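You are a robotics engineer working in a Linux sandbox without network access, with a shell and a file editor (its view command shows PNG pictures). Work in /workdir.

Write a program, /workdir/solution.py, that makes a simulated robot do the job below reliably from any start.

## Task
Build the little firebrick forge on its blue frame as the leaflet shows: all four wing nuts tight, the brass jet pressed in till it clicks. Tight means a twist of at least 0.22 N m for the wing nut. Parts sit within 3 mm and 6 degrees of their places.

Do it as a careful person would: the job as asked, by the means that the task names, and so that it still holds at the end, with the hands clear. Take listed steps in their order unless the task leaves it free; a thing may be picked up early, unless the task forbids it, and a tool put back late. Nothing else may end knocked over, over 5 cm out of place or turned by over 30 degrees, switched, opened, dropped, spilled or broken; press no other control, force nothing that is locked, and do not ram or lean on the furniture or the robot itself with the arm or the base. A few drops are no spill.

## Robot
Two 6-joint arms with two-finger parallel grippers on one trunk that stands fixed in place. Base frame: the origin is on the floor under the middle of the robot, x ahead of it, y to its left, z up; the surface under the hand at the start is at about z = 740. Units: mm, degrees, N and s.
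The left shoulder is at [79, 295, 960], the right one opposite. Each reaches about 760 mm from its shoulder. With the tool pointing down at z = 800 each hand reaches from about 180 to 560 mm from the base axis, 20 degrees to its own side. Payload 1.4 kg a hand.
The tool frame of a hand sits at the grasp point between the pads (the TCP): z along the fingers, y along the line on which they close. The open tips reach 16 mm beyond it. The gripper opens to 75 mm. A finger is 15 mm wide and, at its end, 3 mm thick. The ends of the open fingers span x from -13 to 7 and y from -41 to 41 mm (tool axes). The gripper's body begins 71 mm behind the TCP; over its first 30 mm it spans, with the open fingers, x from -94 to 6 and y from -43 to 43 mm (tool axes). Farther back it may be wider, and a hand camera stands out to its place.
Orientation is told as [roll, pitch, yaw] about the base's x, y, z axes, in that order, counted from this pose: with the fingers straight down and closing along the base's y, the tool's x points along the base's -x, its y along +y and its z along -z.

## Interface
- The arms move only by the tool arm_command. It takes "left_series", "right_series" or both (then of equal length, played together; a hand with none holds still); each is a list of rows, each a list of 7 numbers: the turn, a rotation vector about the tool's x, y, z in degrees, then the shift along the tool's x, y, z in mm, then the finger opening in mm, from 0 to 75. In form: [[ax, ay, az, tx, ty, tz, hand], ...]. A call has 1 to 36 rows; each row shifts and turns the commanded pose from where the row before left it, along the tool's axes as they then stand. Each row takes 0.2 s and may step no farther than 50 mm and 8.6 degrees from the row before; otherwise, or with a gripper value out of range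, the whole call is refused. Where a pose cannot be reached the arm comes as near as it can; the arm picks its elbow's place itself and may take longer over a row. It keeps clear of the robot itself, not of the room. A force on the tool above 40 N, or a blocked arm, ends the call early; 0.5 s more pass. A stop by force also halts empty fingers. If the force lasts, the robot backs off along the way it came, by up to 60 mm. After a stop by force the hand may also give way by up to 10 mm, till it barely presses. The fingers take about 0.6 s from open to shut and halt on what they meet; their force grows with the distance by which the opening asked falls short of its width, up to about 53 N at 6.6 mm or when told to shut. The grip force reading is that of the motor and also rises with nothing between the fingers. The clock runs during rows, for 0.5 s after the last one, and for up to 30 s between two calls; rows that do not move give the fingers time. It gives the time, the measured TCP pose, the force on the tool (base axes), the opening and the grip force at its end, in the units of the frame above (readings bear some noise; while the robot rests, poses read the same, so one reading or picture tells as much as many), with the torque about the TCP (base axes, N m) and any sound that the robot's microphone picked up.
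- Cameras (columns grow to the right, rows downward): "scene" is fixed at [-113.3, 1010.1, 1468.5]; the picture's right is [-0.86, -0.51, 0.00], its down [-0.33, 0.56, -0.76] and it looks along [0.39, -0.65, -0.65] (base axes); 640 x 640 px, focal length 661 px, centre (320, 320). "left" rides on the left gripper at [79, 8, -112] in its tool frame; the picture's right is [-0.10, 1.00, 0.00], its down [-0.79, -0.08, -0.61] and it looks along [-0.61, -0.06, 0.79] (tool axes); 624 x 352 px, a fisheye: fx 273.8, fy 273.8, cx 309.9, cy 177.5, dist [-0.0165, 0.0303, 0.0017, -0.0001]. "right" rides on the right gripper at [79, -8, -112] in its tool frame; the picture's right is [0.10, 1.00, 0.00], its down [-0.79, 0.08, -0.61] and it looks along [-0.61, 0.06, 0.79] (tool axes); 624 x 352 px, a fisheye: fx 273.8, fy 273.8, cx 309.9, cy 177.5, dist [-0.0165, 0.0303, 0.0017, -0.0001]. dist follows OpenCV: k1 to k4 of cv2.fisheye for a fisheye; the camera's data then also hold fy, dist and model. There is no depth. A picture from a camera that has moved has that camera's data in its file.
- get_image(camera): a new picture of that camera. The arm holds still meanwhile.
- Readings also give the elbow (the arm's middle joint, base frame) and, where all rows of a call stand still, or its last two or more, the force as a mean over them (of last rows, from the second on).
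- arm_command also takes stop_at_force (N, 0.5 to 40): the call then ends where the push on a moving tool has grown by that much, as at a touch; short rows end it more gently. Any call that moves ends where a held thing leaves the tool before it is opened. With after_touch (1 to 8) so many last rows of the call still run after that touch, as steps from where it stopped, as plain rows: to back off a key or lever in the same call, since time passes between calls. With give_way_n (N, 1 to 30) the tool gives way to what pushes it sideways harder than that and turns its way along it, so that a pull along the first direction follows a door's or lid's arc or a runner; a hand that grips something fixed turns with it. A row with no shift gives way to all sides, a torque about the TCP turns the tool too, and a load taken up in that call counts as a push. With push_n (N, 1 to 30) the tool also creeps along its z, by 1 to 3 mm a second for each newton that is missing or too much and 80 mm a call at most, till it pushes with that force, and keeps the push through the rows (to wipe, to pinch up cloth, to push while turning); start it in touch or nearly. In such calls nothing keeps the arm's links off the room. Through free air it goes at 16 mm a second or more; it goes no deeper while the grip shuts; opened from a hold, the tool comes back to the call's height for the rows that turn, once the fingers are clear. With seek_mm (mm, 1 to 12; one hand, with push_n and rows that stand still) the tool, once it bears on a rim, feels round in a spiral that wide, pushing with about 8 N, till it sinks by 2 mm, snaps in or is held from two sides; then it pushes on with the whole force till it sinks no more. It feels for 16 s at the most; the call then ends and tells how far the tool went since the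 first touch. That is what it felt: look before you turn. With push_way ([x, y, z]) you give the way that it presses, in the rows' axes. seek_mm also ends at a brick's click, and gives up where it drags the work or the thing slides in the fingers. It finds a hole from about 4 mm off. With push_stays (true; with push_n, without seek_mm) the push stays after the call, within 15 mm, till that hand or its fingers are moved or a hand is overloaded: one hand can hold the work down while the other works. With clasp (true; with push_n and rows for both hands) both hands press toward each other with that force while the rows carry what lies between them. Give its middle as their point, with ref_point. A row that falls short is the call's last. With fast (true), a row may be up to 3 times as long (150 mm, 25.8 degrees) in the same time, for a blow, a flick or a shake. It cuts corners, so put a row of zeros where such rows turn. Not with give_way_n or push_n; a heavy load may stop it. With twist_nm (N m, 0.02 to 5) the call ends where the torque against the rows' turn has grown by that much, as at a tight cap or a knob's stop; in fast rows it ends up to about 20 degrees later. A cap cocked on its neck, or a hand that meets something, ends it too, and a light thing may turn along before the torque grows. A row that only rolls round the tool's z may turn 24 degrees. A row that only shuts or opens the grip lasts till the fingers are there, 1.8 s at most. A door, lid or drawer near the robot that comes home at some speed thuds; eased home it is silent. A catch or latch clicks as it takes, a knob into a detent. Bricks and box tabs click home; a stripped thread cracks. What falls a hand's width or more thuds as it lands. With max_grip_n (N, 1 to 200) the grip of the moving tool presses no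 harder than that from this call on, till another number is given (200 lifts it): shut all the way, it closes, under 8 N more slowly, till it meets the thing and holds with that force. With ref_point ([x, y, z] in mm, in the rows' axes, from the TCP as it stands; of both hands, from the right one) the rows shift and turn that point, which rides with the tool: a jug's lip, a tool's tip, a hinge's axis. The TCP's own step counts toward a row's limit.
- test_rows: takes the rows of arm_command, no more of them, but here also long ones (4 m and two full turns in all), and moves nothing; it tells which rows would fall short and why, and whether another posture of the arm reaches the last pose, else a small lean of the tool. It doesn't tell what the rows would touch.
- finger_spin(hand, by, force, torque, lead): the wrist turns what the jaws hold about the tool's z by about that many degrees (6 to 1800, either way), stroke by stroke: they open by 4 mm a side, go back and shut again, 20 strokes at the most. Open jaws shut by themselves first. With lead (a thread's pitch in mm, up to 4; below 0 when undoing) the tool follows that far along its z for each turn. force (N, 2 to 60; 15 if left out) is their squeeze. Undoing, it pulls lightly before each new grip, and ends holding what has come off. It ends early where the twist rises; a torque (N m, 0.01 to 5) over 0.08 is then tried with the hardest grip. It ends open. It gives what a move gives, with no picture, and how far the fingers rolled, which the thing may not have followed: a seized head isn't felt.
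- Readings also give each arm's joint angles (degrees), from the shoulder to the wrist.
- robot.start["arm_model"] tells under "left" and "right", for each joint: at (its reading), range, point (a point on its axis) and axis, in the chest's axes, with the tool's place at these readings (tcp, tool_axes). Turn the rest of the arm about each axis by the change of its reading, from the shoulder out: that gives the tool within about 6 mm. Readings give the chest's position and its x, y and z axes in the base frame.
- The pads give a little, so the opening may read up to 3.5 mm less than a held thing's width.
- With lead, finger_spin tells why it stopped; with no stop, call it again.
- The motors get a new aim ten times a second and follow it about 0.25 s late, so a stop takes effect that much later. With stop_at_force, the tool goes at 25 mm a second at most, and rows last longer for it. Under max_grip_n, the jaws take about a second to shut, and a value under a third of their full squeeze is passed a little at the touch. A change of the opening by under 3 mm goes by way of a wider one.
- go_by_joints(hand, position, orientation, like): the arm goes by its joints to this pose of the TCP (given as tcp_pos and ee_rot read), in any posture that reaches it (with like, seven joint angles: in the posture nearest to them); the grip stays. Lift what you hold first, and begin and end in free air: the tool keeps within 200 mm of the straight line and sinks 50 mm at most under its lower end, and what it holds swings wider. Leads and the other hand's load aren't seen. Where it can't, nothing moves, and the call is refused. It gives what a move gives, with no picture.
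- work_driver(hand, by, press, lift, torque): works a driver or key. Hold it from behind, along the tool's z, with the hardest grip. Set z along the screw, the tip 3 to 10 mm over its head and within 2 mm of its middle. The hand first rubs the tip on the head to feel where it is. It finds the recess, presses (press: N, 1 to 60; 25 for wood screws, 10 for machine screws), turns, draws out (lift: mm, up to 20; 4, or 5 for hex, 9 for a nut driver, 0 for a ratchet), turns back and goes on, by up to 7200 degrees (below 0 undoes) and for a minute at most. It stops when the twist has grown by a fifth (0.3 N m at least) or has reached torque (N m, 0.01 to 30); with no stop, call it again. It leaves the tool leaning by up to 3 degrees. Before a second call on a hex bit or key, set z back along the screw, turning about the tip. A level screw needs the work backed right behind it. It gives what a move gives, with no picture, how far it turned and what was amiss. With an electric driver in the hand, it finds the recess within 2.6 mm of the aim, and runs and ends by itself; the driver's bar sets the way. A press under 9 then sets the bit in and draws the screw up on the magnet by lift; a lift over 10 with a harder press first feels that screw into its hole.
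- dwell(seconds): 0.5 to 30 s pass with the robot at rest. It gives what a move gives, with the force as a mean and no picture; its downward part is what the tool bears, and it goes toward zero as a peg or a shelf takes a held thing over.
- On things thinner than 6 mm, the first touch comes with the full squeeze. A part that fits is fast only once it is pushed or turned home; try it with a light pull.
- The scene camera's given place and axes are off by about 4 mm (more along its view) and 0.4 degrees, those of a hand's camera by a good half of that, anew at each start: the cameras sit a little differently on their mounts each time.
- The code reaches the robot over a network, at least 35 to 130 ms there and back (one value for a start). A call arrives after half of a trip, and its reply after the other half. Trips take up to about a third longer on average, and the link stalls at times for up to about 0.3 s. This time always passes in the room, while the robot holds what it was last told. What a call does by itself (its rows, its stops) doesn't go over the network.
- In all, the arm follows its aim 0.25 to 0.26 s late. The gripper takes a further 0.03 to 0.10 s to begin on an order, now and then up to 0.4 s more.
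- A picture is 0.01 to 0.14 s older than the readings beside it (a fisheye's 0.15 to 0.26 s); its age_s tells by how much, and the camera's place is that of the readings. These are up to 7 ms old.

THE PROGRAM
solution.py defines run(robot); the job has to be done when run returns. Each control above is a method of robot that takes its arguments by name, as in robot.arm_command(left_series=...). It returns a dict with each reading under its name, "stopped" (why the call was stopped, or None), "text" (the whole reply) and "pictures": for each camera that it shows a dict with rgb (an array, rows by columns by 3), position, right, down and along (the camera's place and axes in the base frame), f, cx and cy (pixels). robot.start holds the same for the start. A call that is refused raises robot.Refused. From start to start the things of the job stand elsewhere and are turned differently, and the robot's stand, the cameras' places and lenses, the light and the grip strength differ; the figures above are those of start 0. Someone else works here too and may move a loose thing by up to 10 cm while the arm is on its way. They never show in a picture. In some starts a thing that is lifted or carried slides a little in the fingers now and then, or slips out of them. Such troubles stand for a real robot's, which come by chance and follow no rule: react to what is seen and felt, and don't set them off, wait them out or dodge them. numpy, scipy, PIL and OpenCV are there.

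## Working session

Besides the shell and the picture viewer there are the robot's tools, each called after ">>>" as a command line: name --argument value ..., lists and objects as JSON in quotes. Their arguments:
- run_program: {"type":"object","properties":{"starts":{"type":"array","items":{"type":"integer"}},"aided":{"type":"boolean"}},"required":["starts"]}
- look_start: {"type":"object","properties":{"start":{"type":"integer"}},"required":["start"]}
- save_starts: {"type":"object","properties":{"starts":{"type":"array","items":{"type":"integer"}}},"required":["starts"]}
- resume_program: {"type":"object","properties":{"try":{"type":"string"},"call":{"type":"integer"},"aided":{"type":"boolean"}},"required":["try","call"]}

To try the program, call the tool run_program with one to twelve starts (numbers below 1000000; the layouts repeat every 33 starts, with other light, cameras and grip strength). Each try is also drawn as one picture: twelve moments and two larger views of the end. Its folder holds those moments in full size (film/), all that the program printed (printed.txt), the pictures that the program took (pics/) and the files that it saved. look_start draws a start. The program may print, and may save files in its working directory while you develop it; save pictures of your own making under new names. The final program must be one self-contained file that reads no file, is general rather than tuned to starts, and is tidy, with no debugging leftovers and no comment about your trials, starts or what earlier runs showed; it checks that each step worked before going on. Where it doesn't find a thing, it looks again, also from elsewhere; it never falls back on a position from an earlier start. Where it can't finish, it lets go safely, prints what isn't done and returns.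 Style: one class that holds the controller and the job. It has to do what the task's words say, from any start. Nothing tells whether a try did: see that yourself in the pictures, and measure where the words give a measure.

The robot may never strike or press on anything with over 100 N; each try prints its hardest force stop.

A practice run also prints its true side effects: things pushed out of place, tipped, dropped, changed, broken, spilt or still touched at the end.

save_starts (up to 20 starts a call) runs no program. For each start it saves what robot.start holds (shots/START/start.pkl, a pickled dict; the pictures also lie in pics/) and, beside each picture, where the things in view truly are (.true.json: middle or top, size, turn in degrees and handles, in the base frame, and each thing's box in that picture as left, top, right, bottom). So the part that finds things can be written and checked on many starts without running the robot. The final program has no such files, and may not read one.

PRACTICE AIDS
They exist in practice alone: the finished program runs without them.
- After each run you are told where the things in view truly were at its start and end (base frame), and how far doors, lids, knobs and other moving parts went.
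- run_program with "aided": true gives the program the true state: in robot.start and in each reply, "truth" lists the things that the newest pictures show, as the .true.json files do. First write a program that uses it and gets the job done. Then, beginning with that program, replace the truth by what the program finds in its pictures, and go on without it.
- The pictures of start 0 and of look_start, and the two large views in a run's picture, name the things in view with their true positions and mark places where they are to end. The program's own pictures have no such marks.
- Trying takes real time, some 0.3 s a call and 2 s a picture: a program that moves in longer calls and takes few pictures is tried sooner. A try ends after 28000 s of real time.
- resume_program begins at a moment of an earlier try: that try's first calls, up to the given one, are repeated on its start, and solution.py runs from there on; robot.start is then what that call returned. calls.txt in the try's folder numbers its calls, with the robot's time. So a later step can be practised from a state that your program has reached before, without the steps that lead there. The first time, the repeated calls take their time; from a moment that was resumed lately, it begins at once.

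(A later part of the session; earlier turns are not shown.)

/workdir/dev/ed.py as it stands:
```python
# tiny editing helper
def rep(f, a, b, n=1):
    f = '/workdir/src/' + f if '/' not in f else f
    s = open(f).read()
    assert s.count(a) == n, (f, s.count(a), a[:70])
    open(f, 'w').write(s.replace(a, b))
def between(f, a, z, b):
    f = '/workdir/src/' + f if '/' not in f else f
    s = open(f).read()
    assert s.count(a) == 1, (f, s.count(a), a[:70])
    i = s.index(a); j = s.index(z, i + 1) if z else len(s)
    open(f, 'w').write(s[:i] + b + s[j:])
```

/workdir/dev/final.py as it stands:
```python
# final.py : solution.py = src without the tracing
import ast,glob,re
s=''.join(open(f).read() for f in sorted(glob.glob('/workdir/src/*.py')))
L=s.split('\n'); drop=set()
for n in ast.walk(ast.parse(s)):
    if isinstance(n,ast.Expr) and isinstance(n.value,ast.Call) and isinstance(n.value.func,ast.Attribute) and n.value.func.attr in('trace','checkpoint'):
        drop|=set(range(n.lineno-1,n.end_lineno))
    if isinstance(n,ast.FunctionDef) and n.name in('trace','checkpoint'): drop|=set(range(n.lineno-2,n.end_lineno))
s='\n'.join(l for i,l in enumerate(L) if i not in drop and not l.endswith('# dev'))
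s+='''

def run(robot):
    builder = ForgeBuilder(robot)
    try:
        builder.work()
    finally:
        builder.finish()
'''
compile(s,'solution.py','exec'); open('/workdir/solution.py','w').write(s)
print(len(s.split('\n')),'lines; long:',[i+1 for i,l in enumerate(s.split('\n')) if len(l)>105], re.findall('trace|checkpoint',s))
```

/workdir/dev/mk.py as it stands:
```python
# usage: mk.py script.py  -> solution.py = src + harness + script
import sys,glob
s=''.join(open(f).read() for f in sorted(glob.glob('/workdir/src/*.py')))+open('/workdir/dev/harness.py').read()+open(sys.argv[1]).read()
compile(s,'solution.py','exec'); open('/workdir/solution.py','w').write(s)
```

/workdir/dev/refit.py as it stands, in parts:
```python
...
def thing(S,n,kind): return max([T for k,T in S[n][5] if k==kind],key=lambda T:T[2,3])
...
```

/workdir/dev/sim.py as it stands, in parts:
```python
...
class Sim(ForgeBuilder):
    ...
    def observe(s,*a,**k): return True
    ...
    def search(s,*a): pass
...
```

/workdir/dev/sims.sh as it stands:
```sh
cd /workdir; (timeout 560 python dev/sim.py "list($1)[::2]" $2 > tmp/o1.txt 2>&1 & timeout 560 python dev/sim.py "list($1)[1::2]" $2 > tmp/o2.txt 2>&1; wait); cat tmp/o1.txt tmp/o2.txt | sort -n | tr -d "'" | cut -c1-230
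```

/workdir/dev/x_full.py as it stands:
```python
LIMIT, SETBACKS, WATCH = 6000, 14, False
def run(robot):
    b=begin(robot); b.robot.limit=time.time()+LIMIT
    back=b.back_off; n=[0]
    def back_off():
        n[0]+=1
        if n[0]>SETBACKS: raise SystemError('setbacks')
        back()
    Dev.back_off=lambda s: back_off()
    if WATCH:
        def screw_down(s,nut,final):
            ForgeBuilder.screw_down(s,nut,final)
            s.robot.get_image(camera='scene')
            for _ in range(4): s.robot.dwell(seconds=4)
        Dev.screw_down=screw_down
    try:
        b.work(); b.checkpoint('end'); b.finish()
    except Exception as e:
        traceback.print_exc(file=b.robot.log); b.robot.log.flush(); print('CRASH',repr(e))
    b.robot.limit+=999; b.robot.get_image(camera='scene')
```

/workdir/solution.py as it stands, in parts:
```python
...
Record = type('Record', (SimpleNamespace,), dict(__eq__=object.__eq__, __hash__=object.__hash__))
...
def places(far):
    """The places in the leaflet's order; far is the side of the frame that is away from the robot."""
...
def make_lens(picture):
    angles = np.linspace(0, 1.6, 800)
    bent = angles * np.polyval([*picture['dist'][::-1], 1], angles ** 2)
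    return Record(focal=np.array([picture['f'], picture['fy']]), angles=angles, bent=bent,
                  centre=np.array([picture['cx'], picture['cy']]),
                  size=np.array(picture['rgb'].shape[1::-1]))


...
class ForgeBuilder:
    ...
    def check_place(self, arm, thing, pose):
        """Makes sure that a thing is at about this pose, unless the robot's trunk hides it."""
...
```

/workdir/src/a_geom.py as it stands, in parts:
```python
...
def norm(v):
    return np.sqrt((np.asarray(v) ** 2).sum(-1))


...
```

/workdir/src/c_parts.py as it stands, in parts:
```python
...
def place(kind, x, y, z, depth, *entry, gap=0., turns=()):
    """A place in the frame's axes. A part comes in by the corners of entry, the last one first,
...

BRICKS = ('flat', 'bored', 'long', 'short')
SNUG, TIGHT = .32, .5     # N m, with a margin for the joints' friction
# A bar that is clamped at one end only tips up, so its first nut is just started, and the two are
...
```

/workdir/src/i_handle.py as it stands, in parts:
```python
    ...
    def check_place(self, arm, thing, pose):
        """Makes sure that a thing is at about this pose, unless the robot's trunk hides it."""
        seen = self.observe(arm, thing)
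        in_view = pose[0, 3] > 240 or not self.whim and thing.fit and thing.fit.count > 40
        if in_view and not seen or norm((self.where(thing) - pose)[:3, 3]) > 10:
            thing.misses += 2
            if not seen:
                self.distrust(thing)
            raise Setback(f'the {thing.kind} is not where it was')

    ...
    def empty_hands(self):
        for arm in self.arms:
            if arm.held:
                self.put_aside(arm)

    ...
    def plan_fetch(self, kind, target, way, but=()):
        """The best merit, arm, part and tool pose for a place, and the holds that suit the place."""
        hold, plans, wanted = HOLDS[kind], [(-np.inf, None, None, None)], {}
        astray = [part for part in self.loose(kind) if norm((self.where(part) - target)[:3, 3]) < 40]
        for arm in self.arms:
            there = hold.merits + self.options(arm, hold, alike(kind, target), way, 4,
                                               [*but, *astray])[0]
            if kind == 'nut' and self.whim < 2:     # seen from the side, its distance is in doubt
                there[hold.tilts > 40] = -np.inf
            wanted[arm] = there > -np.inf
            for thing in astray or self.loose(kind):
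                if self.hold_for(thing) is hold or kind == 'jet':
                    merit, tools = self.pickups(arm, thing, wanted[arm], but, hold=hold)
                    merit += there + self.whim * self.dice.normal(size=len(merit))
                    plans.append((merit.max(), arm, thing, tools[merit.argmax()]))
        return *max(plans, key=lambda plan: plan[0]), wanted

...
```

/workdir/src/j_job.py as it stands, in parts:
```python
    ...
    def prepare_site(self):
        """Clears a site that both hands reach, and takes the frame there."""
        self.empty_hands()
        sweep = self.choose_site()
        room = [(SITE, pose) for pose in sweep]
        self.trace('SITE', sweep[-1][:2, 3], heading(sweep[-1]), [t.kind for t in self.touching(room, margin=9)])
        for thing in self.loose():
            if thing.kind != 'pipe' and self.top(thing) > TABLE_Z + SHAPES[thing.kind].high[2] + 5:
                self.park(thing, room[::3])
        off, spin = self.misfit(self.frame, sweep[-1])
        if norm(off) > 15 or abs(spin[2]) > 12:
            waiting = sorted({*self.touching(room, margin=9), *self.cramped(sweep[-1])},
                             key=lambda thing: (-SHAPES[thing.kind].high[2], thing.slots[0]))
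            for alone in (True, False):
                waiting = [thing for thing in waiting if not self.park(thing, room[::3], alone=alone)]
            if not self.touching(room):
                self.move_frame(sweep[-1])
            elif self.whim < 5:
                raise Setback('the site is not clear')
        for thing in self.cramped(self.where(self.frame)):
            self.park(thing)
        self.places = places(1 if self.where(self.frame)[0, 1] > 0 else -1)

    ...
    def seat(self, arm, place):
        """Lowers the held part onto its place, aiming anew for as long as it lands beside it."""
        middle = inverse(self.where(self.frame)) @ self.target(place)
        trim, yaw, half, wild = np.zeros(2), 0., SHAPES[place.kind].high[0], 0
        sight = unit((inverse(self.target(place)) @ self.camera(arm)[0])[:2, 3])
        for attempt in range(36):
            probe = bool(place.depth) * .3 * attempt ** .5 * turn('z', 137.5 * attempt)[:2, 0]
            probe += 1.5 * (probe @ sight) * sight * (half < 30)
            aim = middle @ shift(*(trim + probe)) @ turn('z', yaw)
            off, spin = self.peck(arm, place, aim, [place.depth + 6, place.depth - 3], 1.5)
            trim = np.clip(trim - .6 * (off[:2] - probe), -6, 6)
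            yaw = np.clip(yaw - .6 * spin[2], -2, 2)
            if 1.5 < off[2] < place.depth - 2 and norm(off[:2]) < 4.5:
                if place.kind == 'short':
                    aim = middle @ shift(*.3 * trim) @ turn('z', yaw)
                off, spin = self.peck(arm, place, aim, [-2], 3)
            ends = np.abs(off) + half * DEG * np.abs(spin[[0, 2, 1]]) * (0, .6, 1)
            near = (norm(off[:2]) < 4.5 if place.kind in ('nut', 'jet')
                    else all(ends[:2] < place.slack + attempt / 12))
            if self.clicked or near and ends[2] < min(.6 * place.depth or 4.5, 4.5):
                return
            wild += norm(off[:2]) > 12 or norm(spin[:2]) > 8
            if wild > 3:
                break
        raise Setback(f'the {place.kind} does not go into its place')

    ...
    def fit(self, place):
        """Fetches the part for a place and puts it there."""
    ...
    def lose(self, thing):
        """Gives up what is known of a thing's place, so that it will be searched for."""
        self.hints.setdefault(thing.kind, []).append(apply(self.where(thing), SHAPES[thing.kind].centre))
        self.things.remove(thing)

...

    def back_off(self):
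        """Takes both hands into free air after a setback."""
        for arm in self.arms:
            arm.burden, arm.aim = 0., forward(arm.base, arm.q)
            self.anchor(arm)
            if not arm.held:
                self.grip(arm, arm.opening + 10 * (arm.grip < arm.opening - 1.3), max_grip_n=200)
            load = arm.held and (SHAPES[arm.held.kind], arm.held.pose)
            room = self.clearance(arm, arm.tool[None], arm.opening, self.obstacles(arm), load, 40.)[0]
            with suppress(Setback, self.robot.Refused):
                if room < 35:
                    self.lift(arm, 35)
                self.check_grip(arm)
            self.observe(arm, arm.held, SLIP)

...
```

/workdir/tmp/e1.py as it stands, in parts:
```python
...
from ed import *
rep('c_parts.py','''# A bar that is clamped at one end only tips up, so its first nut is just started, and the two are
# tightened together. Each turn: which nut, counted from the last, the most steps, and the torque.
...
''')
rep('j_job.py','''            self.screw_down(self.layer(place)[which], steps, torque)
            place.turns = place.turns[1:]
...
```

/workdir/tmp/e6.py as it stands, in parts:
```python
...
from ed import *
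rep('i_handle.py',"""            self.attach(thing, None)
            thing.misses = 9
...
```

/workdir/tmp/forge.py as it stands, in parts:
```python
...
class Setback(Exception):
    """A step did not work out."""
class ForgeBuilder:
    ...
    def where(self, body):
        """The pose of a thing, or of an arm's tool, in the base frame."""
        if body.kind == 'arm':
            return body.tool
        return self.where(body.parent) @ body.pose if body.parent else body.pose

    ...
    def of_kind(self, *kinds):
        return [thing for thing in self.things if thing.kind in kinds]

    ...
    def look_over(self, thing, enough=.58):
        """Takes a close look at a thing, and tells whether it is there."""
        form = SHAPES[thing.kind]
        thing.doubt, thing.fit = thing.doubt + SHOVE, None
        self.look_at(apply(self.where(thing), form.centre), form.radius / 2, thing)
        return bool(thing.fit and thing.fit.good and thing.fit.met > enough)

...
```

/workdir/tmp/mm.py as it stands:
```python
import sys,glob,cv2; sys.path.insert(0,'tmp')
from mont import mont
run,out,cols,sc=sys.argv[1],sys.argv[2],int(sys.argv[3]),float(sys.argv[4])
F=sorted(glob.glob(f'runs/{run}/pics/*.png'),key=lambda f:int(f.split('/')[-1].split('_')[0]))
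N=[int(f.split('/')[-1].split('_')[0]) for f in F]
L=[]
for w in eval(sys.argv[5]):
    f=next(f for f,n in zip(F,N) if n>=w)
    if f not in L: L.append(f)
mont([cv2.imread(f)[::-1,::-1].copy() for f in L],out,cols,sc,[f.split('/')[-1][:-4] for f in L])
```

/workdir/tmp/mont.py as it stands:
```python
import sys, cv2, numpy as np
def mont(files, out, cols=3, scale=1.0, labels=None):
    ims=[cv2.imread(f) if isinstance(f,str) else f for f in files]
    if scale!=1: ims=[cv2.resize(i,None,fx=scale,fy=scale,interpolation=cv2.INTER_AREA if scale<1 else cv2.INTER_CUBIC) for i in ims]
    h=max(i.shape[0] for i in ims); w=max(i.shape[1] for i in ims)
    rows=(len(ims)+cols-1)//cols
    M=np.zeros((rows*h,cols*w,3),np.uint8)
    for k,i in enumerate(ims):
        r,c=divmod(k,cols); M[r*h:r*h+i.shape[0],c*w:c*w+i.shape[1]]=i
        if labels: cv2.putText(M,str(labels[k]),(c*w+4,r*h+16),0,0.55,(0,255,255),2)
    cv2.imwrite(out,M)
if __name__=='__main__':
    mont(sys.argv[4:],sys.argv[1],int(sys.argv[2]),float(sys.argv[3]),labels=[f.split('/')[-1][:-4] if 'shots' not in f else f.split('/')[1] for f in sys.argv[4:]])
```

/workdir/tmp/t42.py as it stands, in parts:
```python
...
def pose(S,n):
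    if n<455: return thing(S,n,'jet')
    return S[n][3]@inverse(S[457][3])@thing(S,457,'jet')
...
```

```bash
cd /workdir && python tmp/mm.py 054_start350 tmp/m1.png 3 1 '[1236,1271,1277,1316,1318,1320,1344,1354,1368]' && grep -l "PICK bell" runs/*/printed.txt | tail -3; grep -h "PICK bell" runs/*/*.txt | tail -30 | cut -c1-150
```

```text
[1088 1990] PICK bell left [ 251.6 -233.2  790.6] tilt 28 [ 0.3 -1.7 35.6] [-68.8  61.3  56.6  34.5  -6.   -6.8]
[147 272] PICK bell left [269.3 -68.2 790.4] tilt 10 [-0.3  0.6 34. ] [-59.7  44.8  86.2  40.6   0.8  -0.5]
[1101 2075] PICK bell left [400.5 232.2 790.7] tilt 28 [ 0.9 -1.5 35.6] [-10.3  21.  130.5   2.8  -3.1  -7.1]
[84 150] PICK bell right [411.3 -50.3 790.3] tilt 10 [-0.5 -0.4 34. ] [36.3 44.6 86.6 38.   1.3  7.5]
[1111 2008] PICK bell right [387.4 -98.  788.3] tilt 52 [ 0.9  4.9 37.4] [ 18.5  28.4 129.9  -8.   45.5  55. ]
[1063 1912] PICK bell right [ 535.3 -374.2  790.5] tilt 28 [ 1.8 -0.  35.6] [-9.  44.2 91.3 19.9  3.5  6.4]
[1088 1894] PICK bell right [ 431.4 -389.9  790.5] tilt 28 [ 1.6 -0.6 35.6] [-12.7  23.1 126.8   0.9  -3.6 -11.2]
[974 1781] PICK bell right [ 512.  -293.3  790.4] tilt 28 [ 1.8  0.  35.6] [  0.8  36.8 104.2  10.7  -1.   -5.3]
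[1180 1963] PICK bell right [ 581.  -346.4  790.5] tilt 28 [ 1.8  0.  35.6] [-4.8 50.8 78.7 23.   1.9  4.8]
[1063 1838] PICK bell left [ 243.9 -291.4  789.3] tilt 44 [-0.7 -3.9 36.9] [-66.9  65.4  55.9  21.2 -24.3 -22.6]
[961 1761] PICK bell right [ 427.1 -365.3  790.4] tilt 28 [ 1.8 -0.  35.6] [-11.3  23.6 126.7   3.6   3.7   5.3]
[1159 2033] PICK bell right [ 454.3 -152.6  790. ] tilt 36 [ 2.7  1.  36.3] [ 20.2  30.2 119.6  -2.5  -1.1   1.4]
[1226 2094] PICK bell right [ 447.8 -260.6  790.5] tilt 28 [ 1.8 -0.  35.6] [  6.2  25.3 123.2   1.6  -2.6  -6.1]
[1141 1944] PICK bell right [ 530.7 -500.8  790.5] tilt 28 [ 1.6 -0.6 35.6] [-23.8  44.3  89.6  14.2   1.9   1.7]
[1105 1935] PICK bell right [ 588.5 -453.4  790.4] tilt 28 [ 1.6 -0.6 35.6] [-14.7  61.1  59.   35.2  -3.5  -2. ]
[974 1775] PICK bell right [ 425.1 -258.8  789.9] tilt 36 [ 2.8  0.  36.3] [  8.7  20.2 136.2 -12.2  -6.4  -7.8]
[1251 2070] PICK bell right [ 660.3 -224.6  789.8] tilt 36 [ 2.7  1.  36.3] [ 6.5 66.3 52.1 28.   4.6  2.9]
[1071 1833] PICK bell right [ 382.2 -376.4  790.7] tilt 28 [ 1.6 -0.6 35.6] [-15.   17.3 135.6  -0.3  -2.8  -9.5]
[1111 1995] PICK bell right [ 425.6 -379.2  790.6] tilt 28 [ 1.8 -0.  35.6] [-12.7  23.9 125.4   2.1   4.4  12. ]
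[1098 1983] PICK bell right [ 573.4 -164.4  790.6] tilt 28 [ 1.6  0.6 35.6] [14.2 50.1 79.8 21.8  3.5  3.7]
[1107 1987] PICK bell right [ 504.4 -244.5  790.4] tilt 28 [ 1.8 -0.  35.6] [  8.4  35.9 106.   11.7  -4.5  -4.8]
[1085 2047] PICK bell right [ 630.7 -161.2  790.4] tilt 28 [ 1.6  0.6 35.6] [14.3 65.4 50.3 35.4  0.9  3.6]
[1019 1876] PICK bell right [ 541.6 -480.7  790.5] tilt 28 [ 1.6 -0.6 35.6] [-20.5  46.4  86.3  18.8  -2.2  -0.7]
[1304 2419] PICK bell right [ 393.  -208.2  790.7] tilt 28 [ 1.6  0.6 35.6] [ 14.7  19.1 133.4  -0.3   3.7   5.3]
[1330 2456] PICK bell right [ 369.7 -264.7  772.7] tilt 28 [ 4.7  0.  35.7] [-15.6  34.2 125.7  23.8  28.2 -82. ]
[1357 2494] PICK bell right [ 375.5 -219.7  789.3] tilt 44 [ 3.9 -0.  36.9] [ 12.2  13.3 154.4 -31.5   6.4   5.9]
[979 1888] PICK bell right [ 311.5 -369.3  790.5] tilt 28 [ 1.3 -1.1 35.6] [-11.4   4.8 151.7  -0.7 -12.9 -26.4]
[1070 1969] PICK bell right [ 496.4 -439.   790.4] tilt 28 [ 1.6 -0.6 35.6] [-16.   37.1 103.4  10.8  -3.3  -1.8]
[1221 2316] PICK bell right [ 413.1 -178.1  790.6] tilt 28 [ 1.8 -0.  35.6] [ 21.   24.3 124.7   3.9  -8.4 -23.3]
[1090 1959] PICK bell left [ 409.2 -131.8  790.6] tilt 28 [ 1.6 -0.6 35.6] [-52.2  62.1  56.3  40.2  13.2  27.1]
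```

View /workdir/tmp/m1.png

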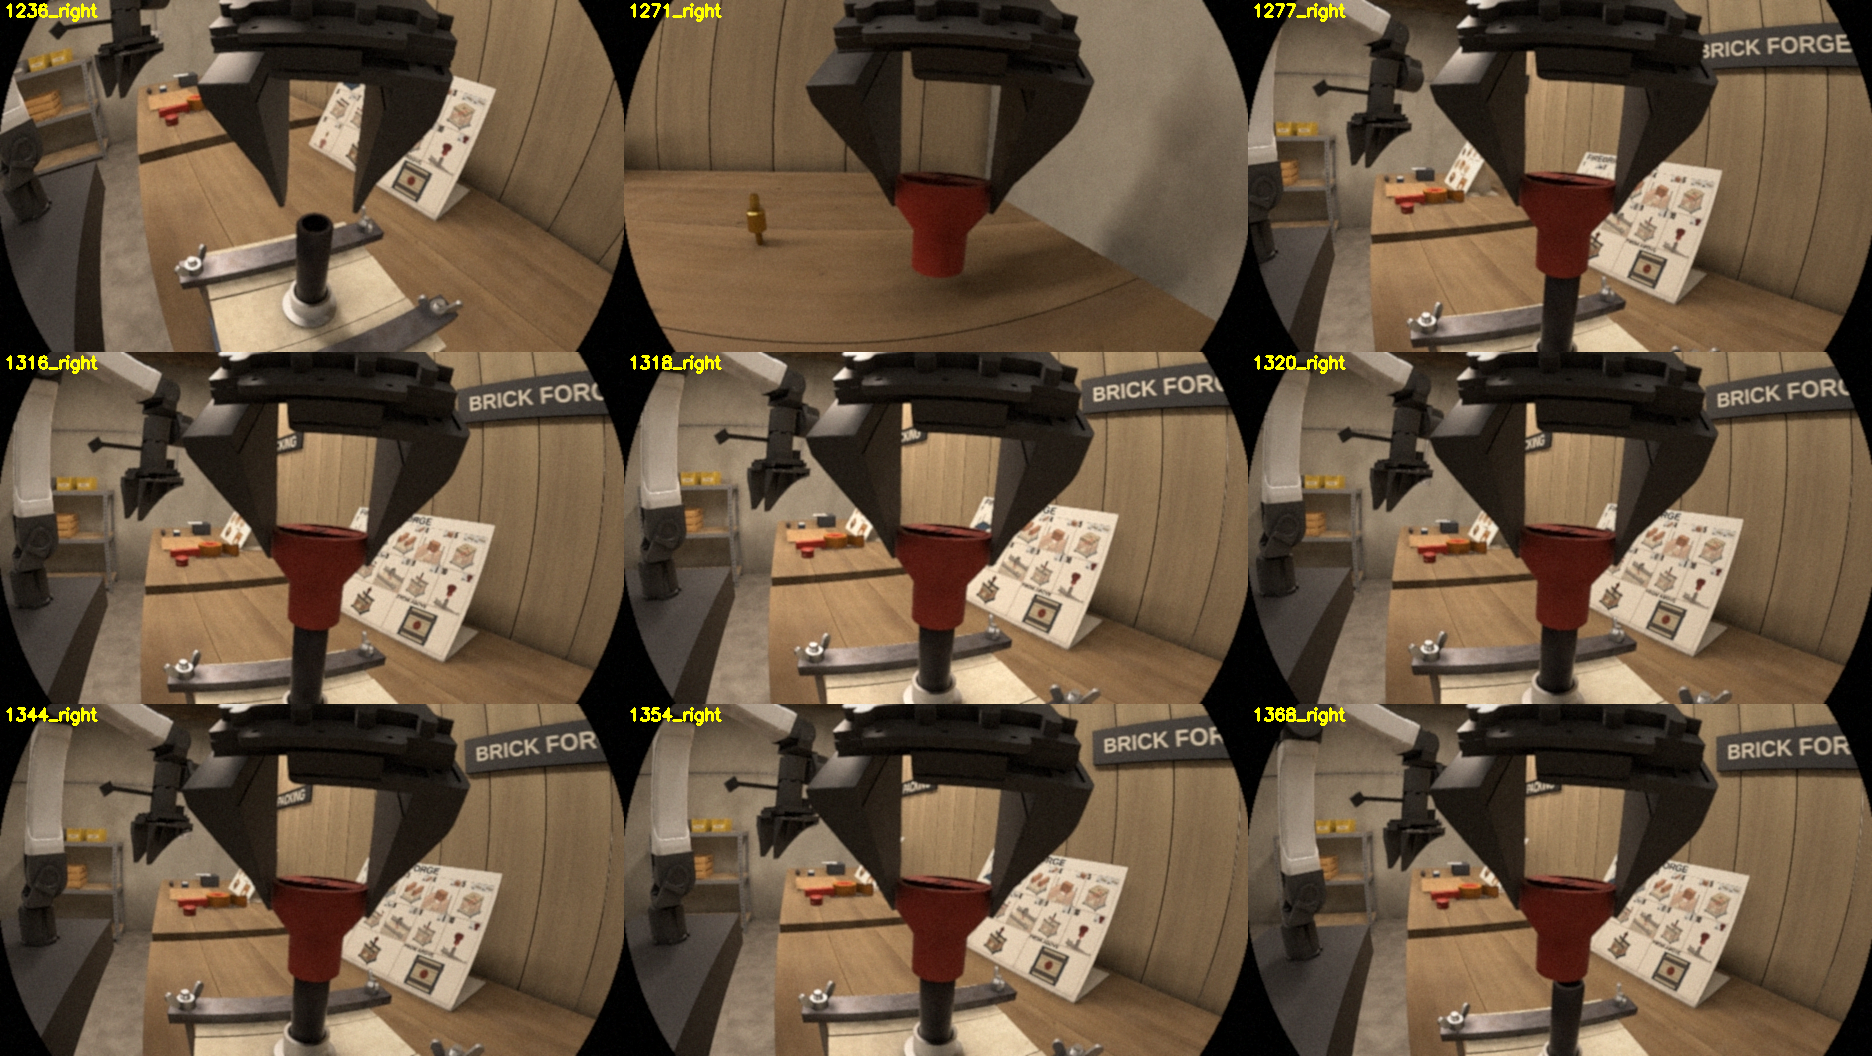

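```bash
cd /workdir && python - <<'E'
import glob,re,collections
S=collections.defaultdict(list)
for f in sorted(glob.glob('runs/04[5-9]_*/*.txt')+glob.glob('runs/05[0-3]_*/*.txt')):
    kind=None
    for l in open(f):
        m=re.search(r'PICK (\w+) (\w+) .*tilt (-?\d+)',l)
        if m: kind,hand,tilt,n=m[1],m[2],int(m[3]),0; last=''
        if '  peck' in l and kind: n+=1; last=l
        if ('PUT' in l or 'SETBACK' in l) and kind in ('bell','pipe','nozzle','jet'):
            S[kind,tilt].append(f'{n}{"!" if "SETBACK" in l else ""}'); kind=None
for k in sorted(S): print(k,' '.join(S[k]))
E
f=$(grep -l "PICK bell" runs/052_*/*.txt); for x in $f; do awk '/PICK bell/{p=1} p&&/peck|PUT/{print} /PUT bell/{p=0}' $x | tail -2 | cut -c1-110; done
```

```text
('bell', 10) 0!
('bell', 28) 2 0! 9 3 14 2 0! 4 3 4 4 3 8 7 6 8 3 3 3 3 3 10 4 2 9 3 5 11 3 2 0! 3 3 2 4
('bell', 36) 2 3 8 3 4
('bell', 44) 3 2 3
('bell', 52) 1
('jet', 0) 0! 0! 0! 0!
('jet', 9) 0!
('jet', 13) 5!
('jet', 14) 0!
('jet', 22) 0!
('jet', 23) 66!
('jet', 27) 2 2
('jet', 28) 2 2 2 2 3 0! 0! 0! 4 3 2 2 2 2 2 7! 2 2 2 2 2 6 2
('jet', 33) 68!
('jet', 35) 4!
('jet', 36) 0! 0! 2 3 3 3 2 2 2 2 8! 6
('jet', 44) 0! 0! 15! 2 4
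('jet', 52) 4 4 9 4 2
('jet', 53) 7!
('nozzle', 10) 0! 5 0!
('nozzle', 19) 0!
('nozzle', 20) 2 2 0! 0! 5 4 4 4 4 10 3 4 3 2 6 4 6 7 7 2 9 4 7 7 3 3 0! 6
('nozzle', 28) 3 5 3 3 2
('nozzle', 36) 2 0! 4
('nozzle', 44) 36! 4 3 2 0! 4
('nozzle', 45) 0!
('nozzle', 52) 4 36! 7 0! 0! 7
('nozzle', 60) 8! 36! 2 0! 3
('pipe', 9) 0!
('pipe', 20) 3 2 2 2 2 0! 8 8 6 7 2 4 7 2 5 7 8 3 4 2 10 7 7 7 7 5 5 2
('pipe', 28) 2 5 8 7 3 5 5 2 7 5 7 7 7 7 3
[1102 1874]   peck -2 [-0.9 -0.4] -> [-1.5 -1.2 -0.1] [-0.4  0.5 -0. ] [-0.2  1.1 -0.   0.8  0.1  0.1] ray [-0
[1106 1878] PUT bell [-0.5 -1.1  0.5] [-0.6 -0.5 -0. ] 0.85
[1130 2021]   peck -2 [-1.9 -0.5] -> [-2.4  2.5 -0.4] [ 0.4  0.4 -0. ] [ 0.3  1.5  0.8  0.  -0.5 -0.3] ray [-0
[1134 2025] PUT bell [-1.3  2.2  0.3] [ 0.6 -0.4 -0. ] 0.82
[1119 2014]   peck -2 [ 1.5 -0. ] -> [-0.6  0.2  0.8] [-0.5 -0.3  0. ] [ 0.1  0.3  1.2  0.1 -0.2 -0.2] ray [-0
[1123 2018] PUT bell [-1.3  0.8  0.5] [0.1 0.3 0. ] 0.81
[1141 2032]   peck -2 [ 0.4 -2.4] -> [-2.   0.7 -0. ] [0.1 0.1 0. ] [ 0.2  0.2  1.2 -0.1  0.1 -0.4] ray [-0.6 
[1145 2036] PUT bell [-2.2  0.7  0.9] [-0.1  0.1 -0. ] 0.86
[1104 2075]   peck -2 [-0.9 -1.4] -> [-1.1  1.1  1.2] [ 0.   0.3 -0. ] [ 0.3  1.   0.4  0.1 -0.3 -0.6] ray [-0
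[1108 2079] PUT bell [-1.6  1.6  1. ] [0.2 0.  0. ] 0.83
[1037 1902]   peck -2 [ 1.6 -1.4] -> [0.3 1.7 0.7] [ 0.4  0.1 -0. ] [-0.1  0.4  1.1  0.1  0.2 -0.2] ray [-0.6 
[1041 1906] PUT bell [-0.4  1.7  0.9] [ 0.2  0.4 -0. ] 0.81
[1376 2519]   peck -2 [-1.1  1.3] -> [-2.7  2.4  1.1] [ 0.2  0.2 -0. ] [-0.1  1.4  0.9  0.2  0.2  0.2] ray [-0
[1380 2523] PUT bell [-1.9  1.6  1.2] [-0.  -0.3  0. ] 0.76
[998 1916]   peck -2 [-0.9  0.7] -> [-1.1  1.7 -0.7] [ 0.2  0.  -0. ] [ 0.   0.6  0.6  0.2 -0.  -0.2] ray [-0.
[1002 1921] PUT bell [-0.6  1.3 -0.3] [ 0.1  0.1 -0. ] 0.85
[1087 1994]   peck -2 [ 0.2 -1. ] -> [0.7 0.2 0.5] [0.6 0.2 0. ] [-0.   1.   0.   0.7  0.6 -0. ] ray [-0.4  0.
[1091 1999] PUT bell [0.7 0.5 0.6] [ 0.4 -0.2  0. ] 0.76
[1237 2339]   peck -2 [-0.9 -3.1] -> [-0.5  2.   0.2] [ 0.5  0.1 -0. ] [ 0.1  0.3  1.1  0.2  0.1 -0.1] ray [-0
[1241 2343] PUT bell [0.7 1.4 0.4] [ 0.1 -0.8 -0. ] 0.76
[1119 1999]   peck -2 [-2.2  0.2] -> [-0.4  0.   0.4] [ 0.3 -0.5  0. ] [ 0.   0.5  0.8  0.4  0.2 -0.2] ray [ 0
[1123 2003] PUT bell [-0.5  0.3  0.9] [0.2 0.4 0. ] 0.83
```

```bash
cd /workdir && python - <<'E'
import sys; sys.path.insert(0,'dev')
from ed import *
rep('i_handle.py','''        """Makes sure that a thing is at about this pose, unless the robot's trunk hides it."""
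        seen = self.observe(arm, thing)
        in_view = pose[0, 3] > 240 or not self.whim and thing.fit and thing.fit.count > 40
        if in_view and not seen or norm((self.where(thing) - pose)[:3, 3]) > 10:
''','''        """Makes sure that a thing is at about this pose. It need not be seen from here if two of
        these hold: it is hidden, it lies by the trunk, it has been looked after since a setback."""
        seen = self.observe(arm, thing)
        covered = not thing.fit or thing.fit.count <= 40 * max(self.whim, 1)
        excused = sum([covered, pose[0, 3] < 240, self.whim > 0]) > 1
        if not (seen or excused) or norm((self.where(thing) - pose)[:3, 3]) > 10:
''')
rep('i_handle.py','''            if kind == 'nut' and self.whim < 2:     # seen from the side, its distance is in doubt
                there[hold.tilts > 40] = -np.inf
''','''            if self.whim < {'nut': 2, 'nozzle': 4, 'bell': 4}.get(kind, 0):
                there[hold.tilts > 40] = -np.inf    # seen from the side, its distance is in doubt
''')
rep('j_job.py','''            if self.clicked or near and ends[2] < min(.6 * place.depth or 4.5, 4.5):
''','''            drop = 4.5 + attempt / 3 * (place.kind in TUBES)
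            if self.clicked or near and ends[2] < min(.6 * place.depth or drop, drop):
''')
rep('c_parts.py','''BRICKS = ('flat', 'bored', 'long', 'short')
''','''BRICKS, TUBES = ('flat', 'bored', 'long', 'short'), ('nozzle', 'pipe', 'bell')
''')
rep('j_job.py','''    def back_off(self):
''','''    def check_burner(self):
        """Looks the burner over; a part that has come off it is to be fitted again."""
        gone = [part for part in self.of_kind(*TUBES)
                if part in self.built and not any(self.look_over(part, .5) for _ in range(3))]
        for part in gone:
            self.built.pop(part).done = False
            self.lose(part)
        if gone:
            raise Setback('the burner has come apart')

    def back_off(self):
''')
rep('j_job.py','''                    self.empty_hands()
                if self.surveyed:
''','''                    self.empty_hands()
                    self.check_burner()
                if self.surveyed:
''')
E
grep -h "PUT \(pipe\|nozzle\)" runs/052*/*.txt | awk '{print $4,$NF}' | sort | tr '\n' ' '; ls runs/054_start360/film; cat dev/sim.py | head -80
```

```text
nozzle 0.66 nozzle 0.67 nozzle 0.70 nozzle 0.71 nozzle 0.75 nozzle 0.75 nozzle 0.77 nozzle 0.77 nozzle 0.78 nozzle 0.78 nozzle 0.80 pipe 0.76 pipe 0.80 pipe 0.81 pipe 0.81 pipe 0.82 pipe 0.83 pipe 0.83 pipe 0.83 pipe 0.83 pipe 0.84 pipe 0.84 00_0s.png
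01_69s.png
02_140s.png
03_210s.png
04_306s.png
05_480s.png
06_663s.png
07_1015s.png
08_1188s.png
09_1388s.png
10_1716s.png
11_1938s.png
# kinematic dry run of the planning: sim.py 'range(33)' [seed]
import sys; sys.path.insert(0,'/workdir/dev')
from lib import *
import json,traceback,collections
def layout(s):
    L=[]
    for f in glob.glob(f'/workdir/shots/{s}/**/*.true.json',recursive=True):
        d=json.load(open(f)); d=d if isinstance(d,list) else d['things']
        for t in d:
            k=KIND.get(t['name'],'jet' if 'jet' in t['name'] else None)
            if k is None: continue
            T=truepose(t) if k!='jet' else shift(*t['centre'][:2],740)
            if not any(k==a and norm(T[:2,3]-B[:2,3])<5 for a,B in L): L.append((k,T))
    return L
FORMS = [PALM, CAMERA_ARM, *FINGERS.values(), *ARM_LINKS]
class Pk(pickle.Pickler):
    def persistent_id(s, o):
        if o is Record: return 'R'
        for k, f in enumerate(FORMS):
            if o is f: return k
class Un(pickle.Unpickler):
    def persistent_load(s, k): return Record if k == 'R' else FORMS[k]
class Sim(ForgeBuilder):
    def __init__(s,n,seed=0):
        st=pickle.load(open(f'/workdir/shots/{n}/start.pkl','rb')); ForgeBuilder.__init__(s,Record(start=st,Refused=KeyboardInterrupt))
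        s.log=[]; s.nrows=0
        f=sorted(glob.glob(f'/workdir/runs/04[345]_start{n+66}/ck_2*.pkl'))[-1]
        s.__dict__.update(Un(open(f,'rb')).load())
        s.kit=list(s.things); s.tightened=[]
        for t in s.things: t.freedom=np.ones(6)
        rng=np.random.default_rng(n+100*seed)
        if seed:
            for a in s.arms: a.errors=USUAL_ERRORS+ERROR_CAUSES@rng.normal(size=30); s.refresh(a)
    def trace(s,*w):
        s.log.append(' '.join('%.1f'%x if isinstance(x,float) else str(x) for x in w))
    def play(s,orders,**k):
        for a,rows in orders.items():
            if rows[-1] is a.q: rows=[a.q+a.lag]
            a.aim=forward(a.base,rows[-1]); q=np.array(rows[-1]); a.q=q+s.load_torques(a,q)/STIFFNESS; a.lag=q-a.q
            a.opening=max(a.grip,a.held.hold.width if a.held else 0); s.refresh(a)
        s.nrows+=max(len(r) for r in orders.values())+3
        return True
    def goto(s,a,T):
        q=s.order(a,s.posture(a,T)[0]); s.play({a:[q]})
    def settle(s,a,goal,*x,**k): s.goto(a,goal); return 0
    def anchor(s,a): pass
    def sight_nut(s,a,nut): nut.pose=shift(*nut.pose[:2,3],151)
    def turn_nut(s,*a): pass
    def click_in(s,a,p): pass
    def shove(s,a,row,half,axis,sign,goal): [setattr(r,'pose',s.built[r].pose.copy()) for r in row]; s.goto(a,goal)
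    def observe(s,*a,**k): return True
    def check_grip(s,a): a.opening=a.held.hold.width
    def square_up(s,t,o): ForgeBuilder.square_up(s,t,t.hold.width)
    def sink(s,a,target,h,f): s.straight_rows(a,s.tool_for(a,target,h[-1])); s.goto(a,s.tool_for(a,target,0))
    def relax(s,a): pass
    def lose(s,t):
        P=s.where(t); c=apply(P,SHAPES[t.kind].centre); H=[HOLDS[t.kind],*FALLEN.get(t.kind,())]
        Ps=P@HOLDS[t.kind].headings if SHAPES[t.kind].period else P@turn('z',np.arange(360))
        h,P=max(((h,Q) for h in H for Q in Ps),key=lambda x:x[0].stance[2,:3]@x[1][2,:3])
        t.pose=shift(*c[:2],740)@turn('z',heading(P@inverse(h.stance)))@h.stance
    def search(s,*a): pass
    def level(s,*a): pass
    def seat(s,a,p): s.goto(a,s.tool_for(a,s.target(p))); a.held.pose=inverse(a.tool)@s.aligned(a.held,s.target(p))
    def carry(s,*a):
        ForgeBuilder.carry(s,*a)
    def move_frame(s,site):
        p=s.play
        def play(o,**k):
            r=p(o,**k)
            for a in o: a.opening=max(a.opening,7)
            return r
        s.play=play
        try: ForgeBuilder.move_frame(s,site)
        finally: del s.play
if __name__=='__main__':
  for n in eval(sys.argv[1]):
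    t0=time.time(); b=Sim(n,int(sys.argv[2]) if len(sys.argv)>2 else 0); msg='ok'
    try:
        b.prepare_site(); b.views=[Record(lens=make_lens(b.robot.start['pictures']['left']))]
        for p in b.places:
```

View /workdir/runs/054_start360/film.png

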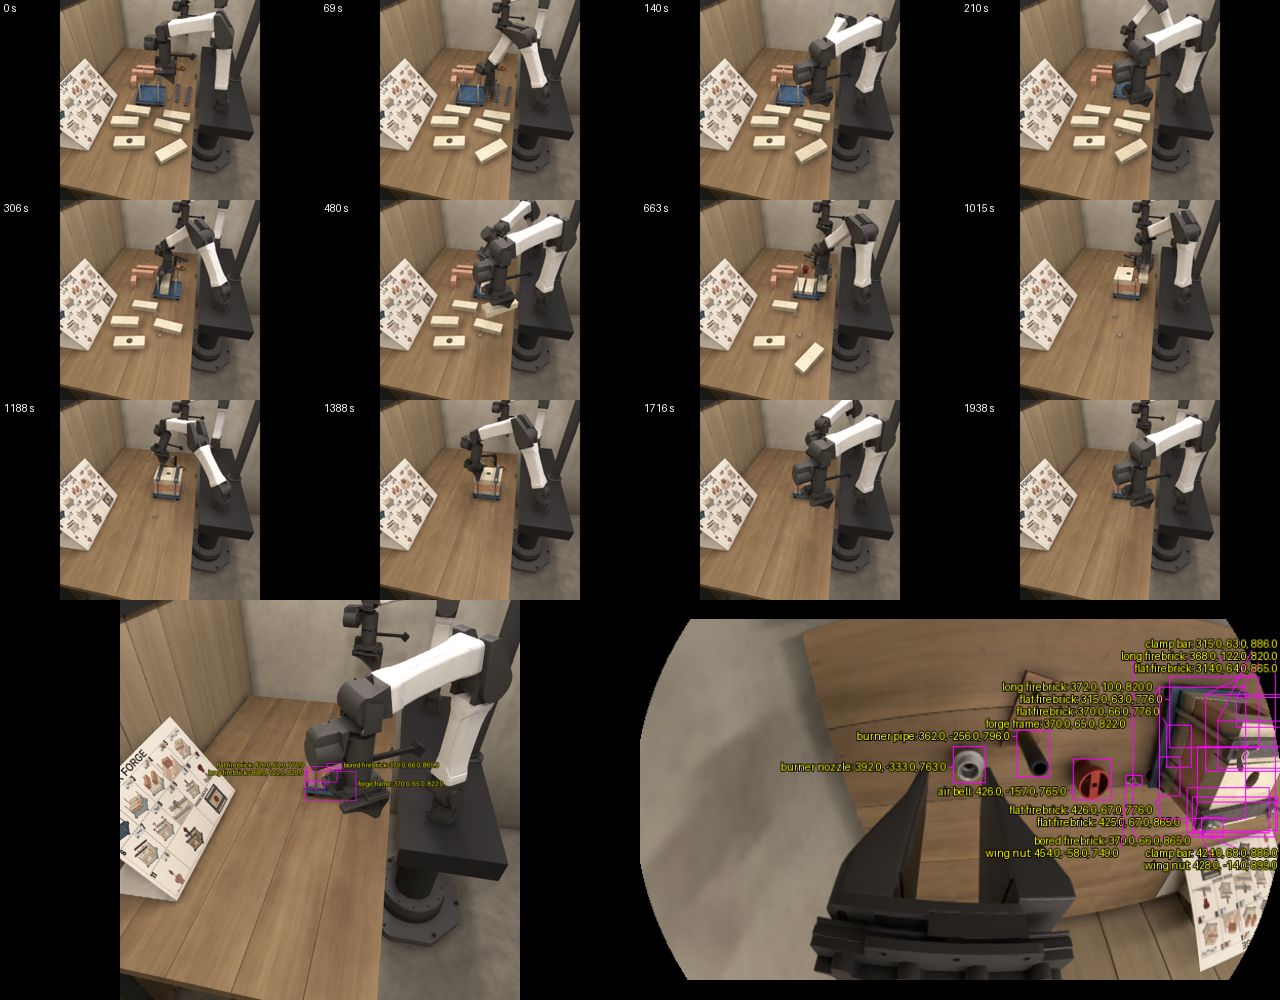

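```bash
cd /workdir && grep "PICK \(bell\|nozzle\) .*tilt \(44\|52\|60\|68\)" runs/04[5-9]_*/*.txt runs/05[0-3]_*/*.txt | sed 's/.*start\([0-9]*\).*PICK \([a-z]*\).*/\1 \2/' | awk '{print $1%33,$2}' | sort -n | uniq -c | tr '\n' ';'; echo; python dev/mk.py dev/x_full.py; sed -n '80,100p' dev/sim.py; head -12 dev/lib.py
```

```text
      3 0 nozzle;      2 4 nozzle;      1 5 bell;      3 7 nozzle;      1 13 nozzle;      2 15 nozzle;      1 16 bell;      1 17 bell;      2 23 nozzle;      4 26 nozzle;      1 29 bell;      1 31 nozzle;
        for p in b.places:
            b.build(p)
            if p.kind=='long':
                w=list(b.built)[-1]
                for d in (3,-3):
                    w.pose=shift(0,d)@w.pose
                    if not b.push(w,1): msg+=' nowallpush%d'%d; w.pose=p.pose.copy()
            if p.kind=='short':
                for w in b.of_kind('long'):
                  for d in (3,-3):
                    w.pose=shift(0,d)@w.pose
                    if not b.push(w,1): msg+=' noS%d'%d; w.pose=b.built[w].pose.copy()
        b.review()
        bored=b.support('nozzle')
        for d in (3,-3):
            bored.pose=shift(d)@bored.pose
            if not b.push(bored,0): msg+=' nopush'
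        for a in b.arms: b.go_home(a)
    except Setback as e: msg=f'{e} @{[f.name for f in traceback.extract_tb(e.__traceback__)][1:]} '+[l for l in b.log if l[0]!=' '][-1][:70]
    if 'ok' not in msg[:2]: Pk(open(f'/workdir/tmp/fail_{n}.pkl','wb')).dump({k:v for k,v in b.__dict__.items() if k not in ('robot','views')})
    print(n,b.frame.pose[:2,3].round(),round(heading(b.frame.pose)),len(b.built),msg,'parks',[l.split()[1] for l in b.log if l.startswith(('PARK','RAKE'))],'turn',[l.split()[3]+'/'+l.split()[5] for l in b.log if l.startswith('TURN')],'push',[l.split()[7] if 'inf' not in l else 'X' for l in b.log if l.startswith('PUSH')],'%.0fs'%(time.time()-t0),flush=True)
import pickle,sys,glob,os,time
os.environ['OPENBLAS_NUM_THREADS']='1'
sys.path.insert(0,'/workdir/tmp')
from mont import mont
_src=''.join(open(f).read() for f in sorted(glob.glob('/workdir/'+os.environ.get('SRC','src')+'/*.py')))
if not os.path.exists('/workdir/tmp/forge.py') or open('/workdir/tmp/forge.py').read()!=_src: open('/workdir/tmp/forge.py','w').write(_src)
from forge import *
np.set_printoptions(precision=2,suppress=True,linewidth=220)
KIND={'forge frame':'frame','flat firebrick':'flat','bored firebrick':'bored','long firebrick':'long','short firebrick':'short','clamp bar':'bar','burner nozzle':'nozzle','burner pipe':'pipe','air bell':'bell','wing nut':'nut','burner rest':'rest'}
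def truepose(t):
    k=KIND[t['name']]; return shift(*t['centre'][:2],t['foot_top_z'][0])@turn('z',t['yaw']+90*(k=='long'))
def overlay(b,view,scale=2,things=None,crop=None):
```

```bash
cd /workdir && python -c "import sys; sys.path.insert(0,'dev'); import lib" && sed -i 's/timeout 560/timeout 330/g' dev/sims.sh && sh dev/sims.sh '[0,4,7,26,15,23,20,5,13,17]' | cut -c1-130
```

```text
0 [429.  38.] -90 19 ok parks [long, long, jet, nut, short, nut, jet] turn [19/30, 23/22, 19/30, 23/22, 19/30, 25/14, 25/14, 25/14
4 [413.   7.] 0 19 ok parks [long, nut, bar, bar, nozzle] turn [19/30, 25/14, 19/30, 25/14, 19/30, 19/30, 25/14, 19/30, 25/14, 19/
5 [406.  27.] 90 19 ok parks [long, short, bell, bar, bar, bar, nut, jet] turn [25/14, 25/14, 25/14, 25/14, 25/14, 25/14, 21/22, 2
7 [438.  28.] -90 19 ok parks [nut, bar, long, nut, nut, nut, nozzle] turn [17/22, 21/22, 17/22, 21/22, 17/22, 25/14, 25/14, 25/14
13 [417.  27.] -90 19 ok parks [bar, bar, long] turn [21/22, 25/14, 21/22, 25/14, 21/22, 25/14, 25/14, 25/14, 25/14, 25/14] push [
15 [417.  27.] -90 19 ok parks [long, nut, nut, bar, bar, nut, nozzle] turn [21/22, 23/14, 21/22, 23/14, 21/22, 25/14, 25/14, 25/1
20 [383. -23.] 172 19 ok parks [bar, bar] turn [25/14, 25/14, 25/14, 25/14, 25/14, 25/14, 19/30, 25/14, 19/30, 25/14] push [28, 1,
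23 [408. -13.] 90 19 ok parks [bar, bar, nut, nozzle] turn [25/14, 25/14, 25/14, 25/14, 25/14, 23/22, 25/14, 23/22, 25/14, 23/22] 
26 [416.  19.] -90 19 ok parks [long, nozzle, nut, nut, short] turn [21/22, 23/14, 21/22, 23/14, 21/22, 25/14, 25/14, 25/14, 25/14
```

```bash
cd /workdir && python dev/final.py && rm -rf src_bak_055 && cp -r src src_bak_055 && cp solution.py tmp/solution_055.py && diff tmp/solution_054.py solution.py; python -m pyflakes solution.py 2>/dev/null | head; cat > tmp/t_cb.py <<'E'
import sys; sys.path.insert(0,'/workdir/dev')
from sim import *
b=Sim(20); b.views=[Record(lens=make_lens(b.robot.start['pictures']['left']))]
b.check_burner()
b.places=places(1)
for p in b.places[-4:-2]:
    b.built[b.of_kind(p.kind)[0]]=p; p.done=True
try: b.check_burner()
except Setback as e: print(e,[p.done for p in b.places[-4:]],len(b.built))
n=b.of_kind('nut')[0]
for seen in (True,False):
  for whim in (0,1,3):
    for fit in (None,Record(count=30),Record(count=100)):
      b.observe=lambda *a:seen; b.whim=whim; n.fit=fit; b.distrust=lambda t:None
      try: b.check_place(b.arms[0],n,b.where(n)); r='ok'
      except Setback: r='setback'
      print(seen,whim,fit and fit.count,round(b.where(n)[0,3]),r,end='; ')
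E
python tmp/t_cb.py
```

```text
2716 lines; long: [] []
487c487
< BRICKS = ('flat', 'bored', 'long', 'short')
---
> BRICKS, TUBES = ('flat', 'bored', 'long', 'short'), ('nozzle', 'pipe', 'bell')
1864c1864,1865
<         """Makes sure that a thing is at about this pose, unless the robot's trunk hides it."""
---
>         """Makes sure that a thing is at about this pose. It need not be seen from here if two of
>         these hold: it is hidden, it lies by the trunk, it has been looked after since a setback."""
1866,1867c1867,1869
<         in_view = pose[0, 3] > 240 or not self.whim and thing.fit and thing.fit.count > 40
<         if in_view and not seen or norm((self.where(thing) - pose)[:3, 3]) > 10:
---
>         covered = not thing.fit or thing.fit.count <= 40 * max(self.whim, 1)
>         excused = sum([covered, pose[0, 3] < 240, self.whim > 0]) > 1
>         if not (seen or excused) or norm((self.where(thing) - pose)[:3, 3]) > 10:
2160,2161c2162,2163
<             if kind == 'nut' and self.whim < 2:     # seen from the side, its distance is in doubt
<                 there[hold.tilts > 40] = -np.inf
---
>             if self.whim < {'nut': 2, 'nozzle': 4, 'bell': 4}.get(kind, 0):
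>                 there[hold.tilts > 40] = -np.inf    # seen from the side, its distance is in doubt
2322c2324,2325
<             if self.clicked or near and ends[2] < min(.6 * place.depth or 4.5, 4.5):
---
>             drop = 4.5 + attempt / 3 * (place.kind in TUBES)
>             if self.clicked or near and ends[2] < min(.6 * place.depth or drop, drop):
2615a2619,2628
>     def check_burner(self):
>         """Looks the burner over; a part that has come off it is to be fitted again."""
>         gone = [part for part in self.of_kind(*TUBES)
>                 if part in self.built and not any(self.look_over(part, .5) for _ in range(3))]
>         for part in gone:
>             self.built.pop(part).done = False
>             self.lose(part)
>         if gone:
>             raise Setback('the burner has come apart')
> 
2663a2677
>                     self.check_burner()
the burner has come apart [False, False, False, False] 0
True 0 None 361 ok; True 0 30 361 ok; True 0 100 361 ok; True 1 None 361 ok; True 1 30 361 ok; True 1 100 361 ok; True 3 None 361 ok; True 3 30 361 ok; True 3 100 361 ok; False 0 None 361 setback; False 0 30 361 setback; False 0 100 361 setback; False 1 None 361 ok; False 1 30 361 ok; False 1 100 361 setback; False 3 None 361 ok; False 3 30 361 ok; False 3 100 361 ok; 
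```

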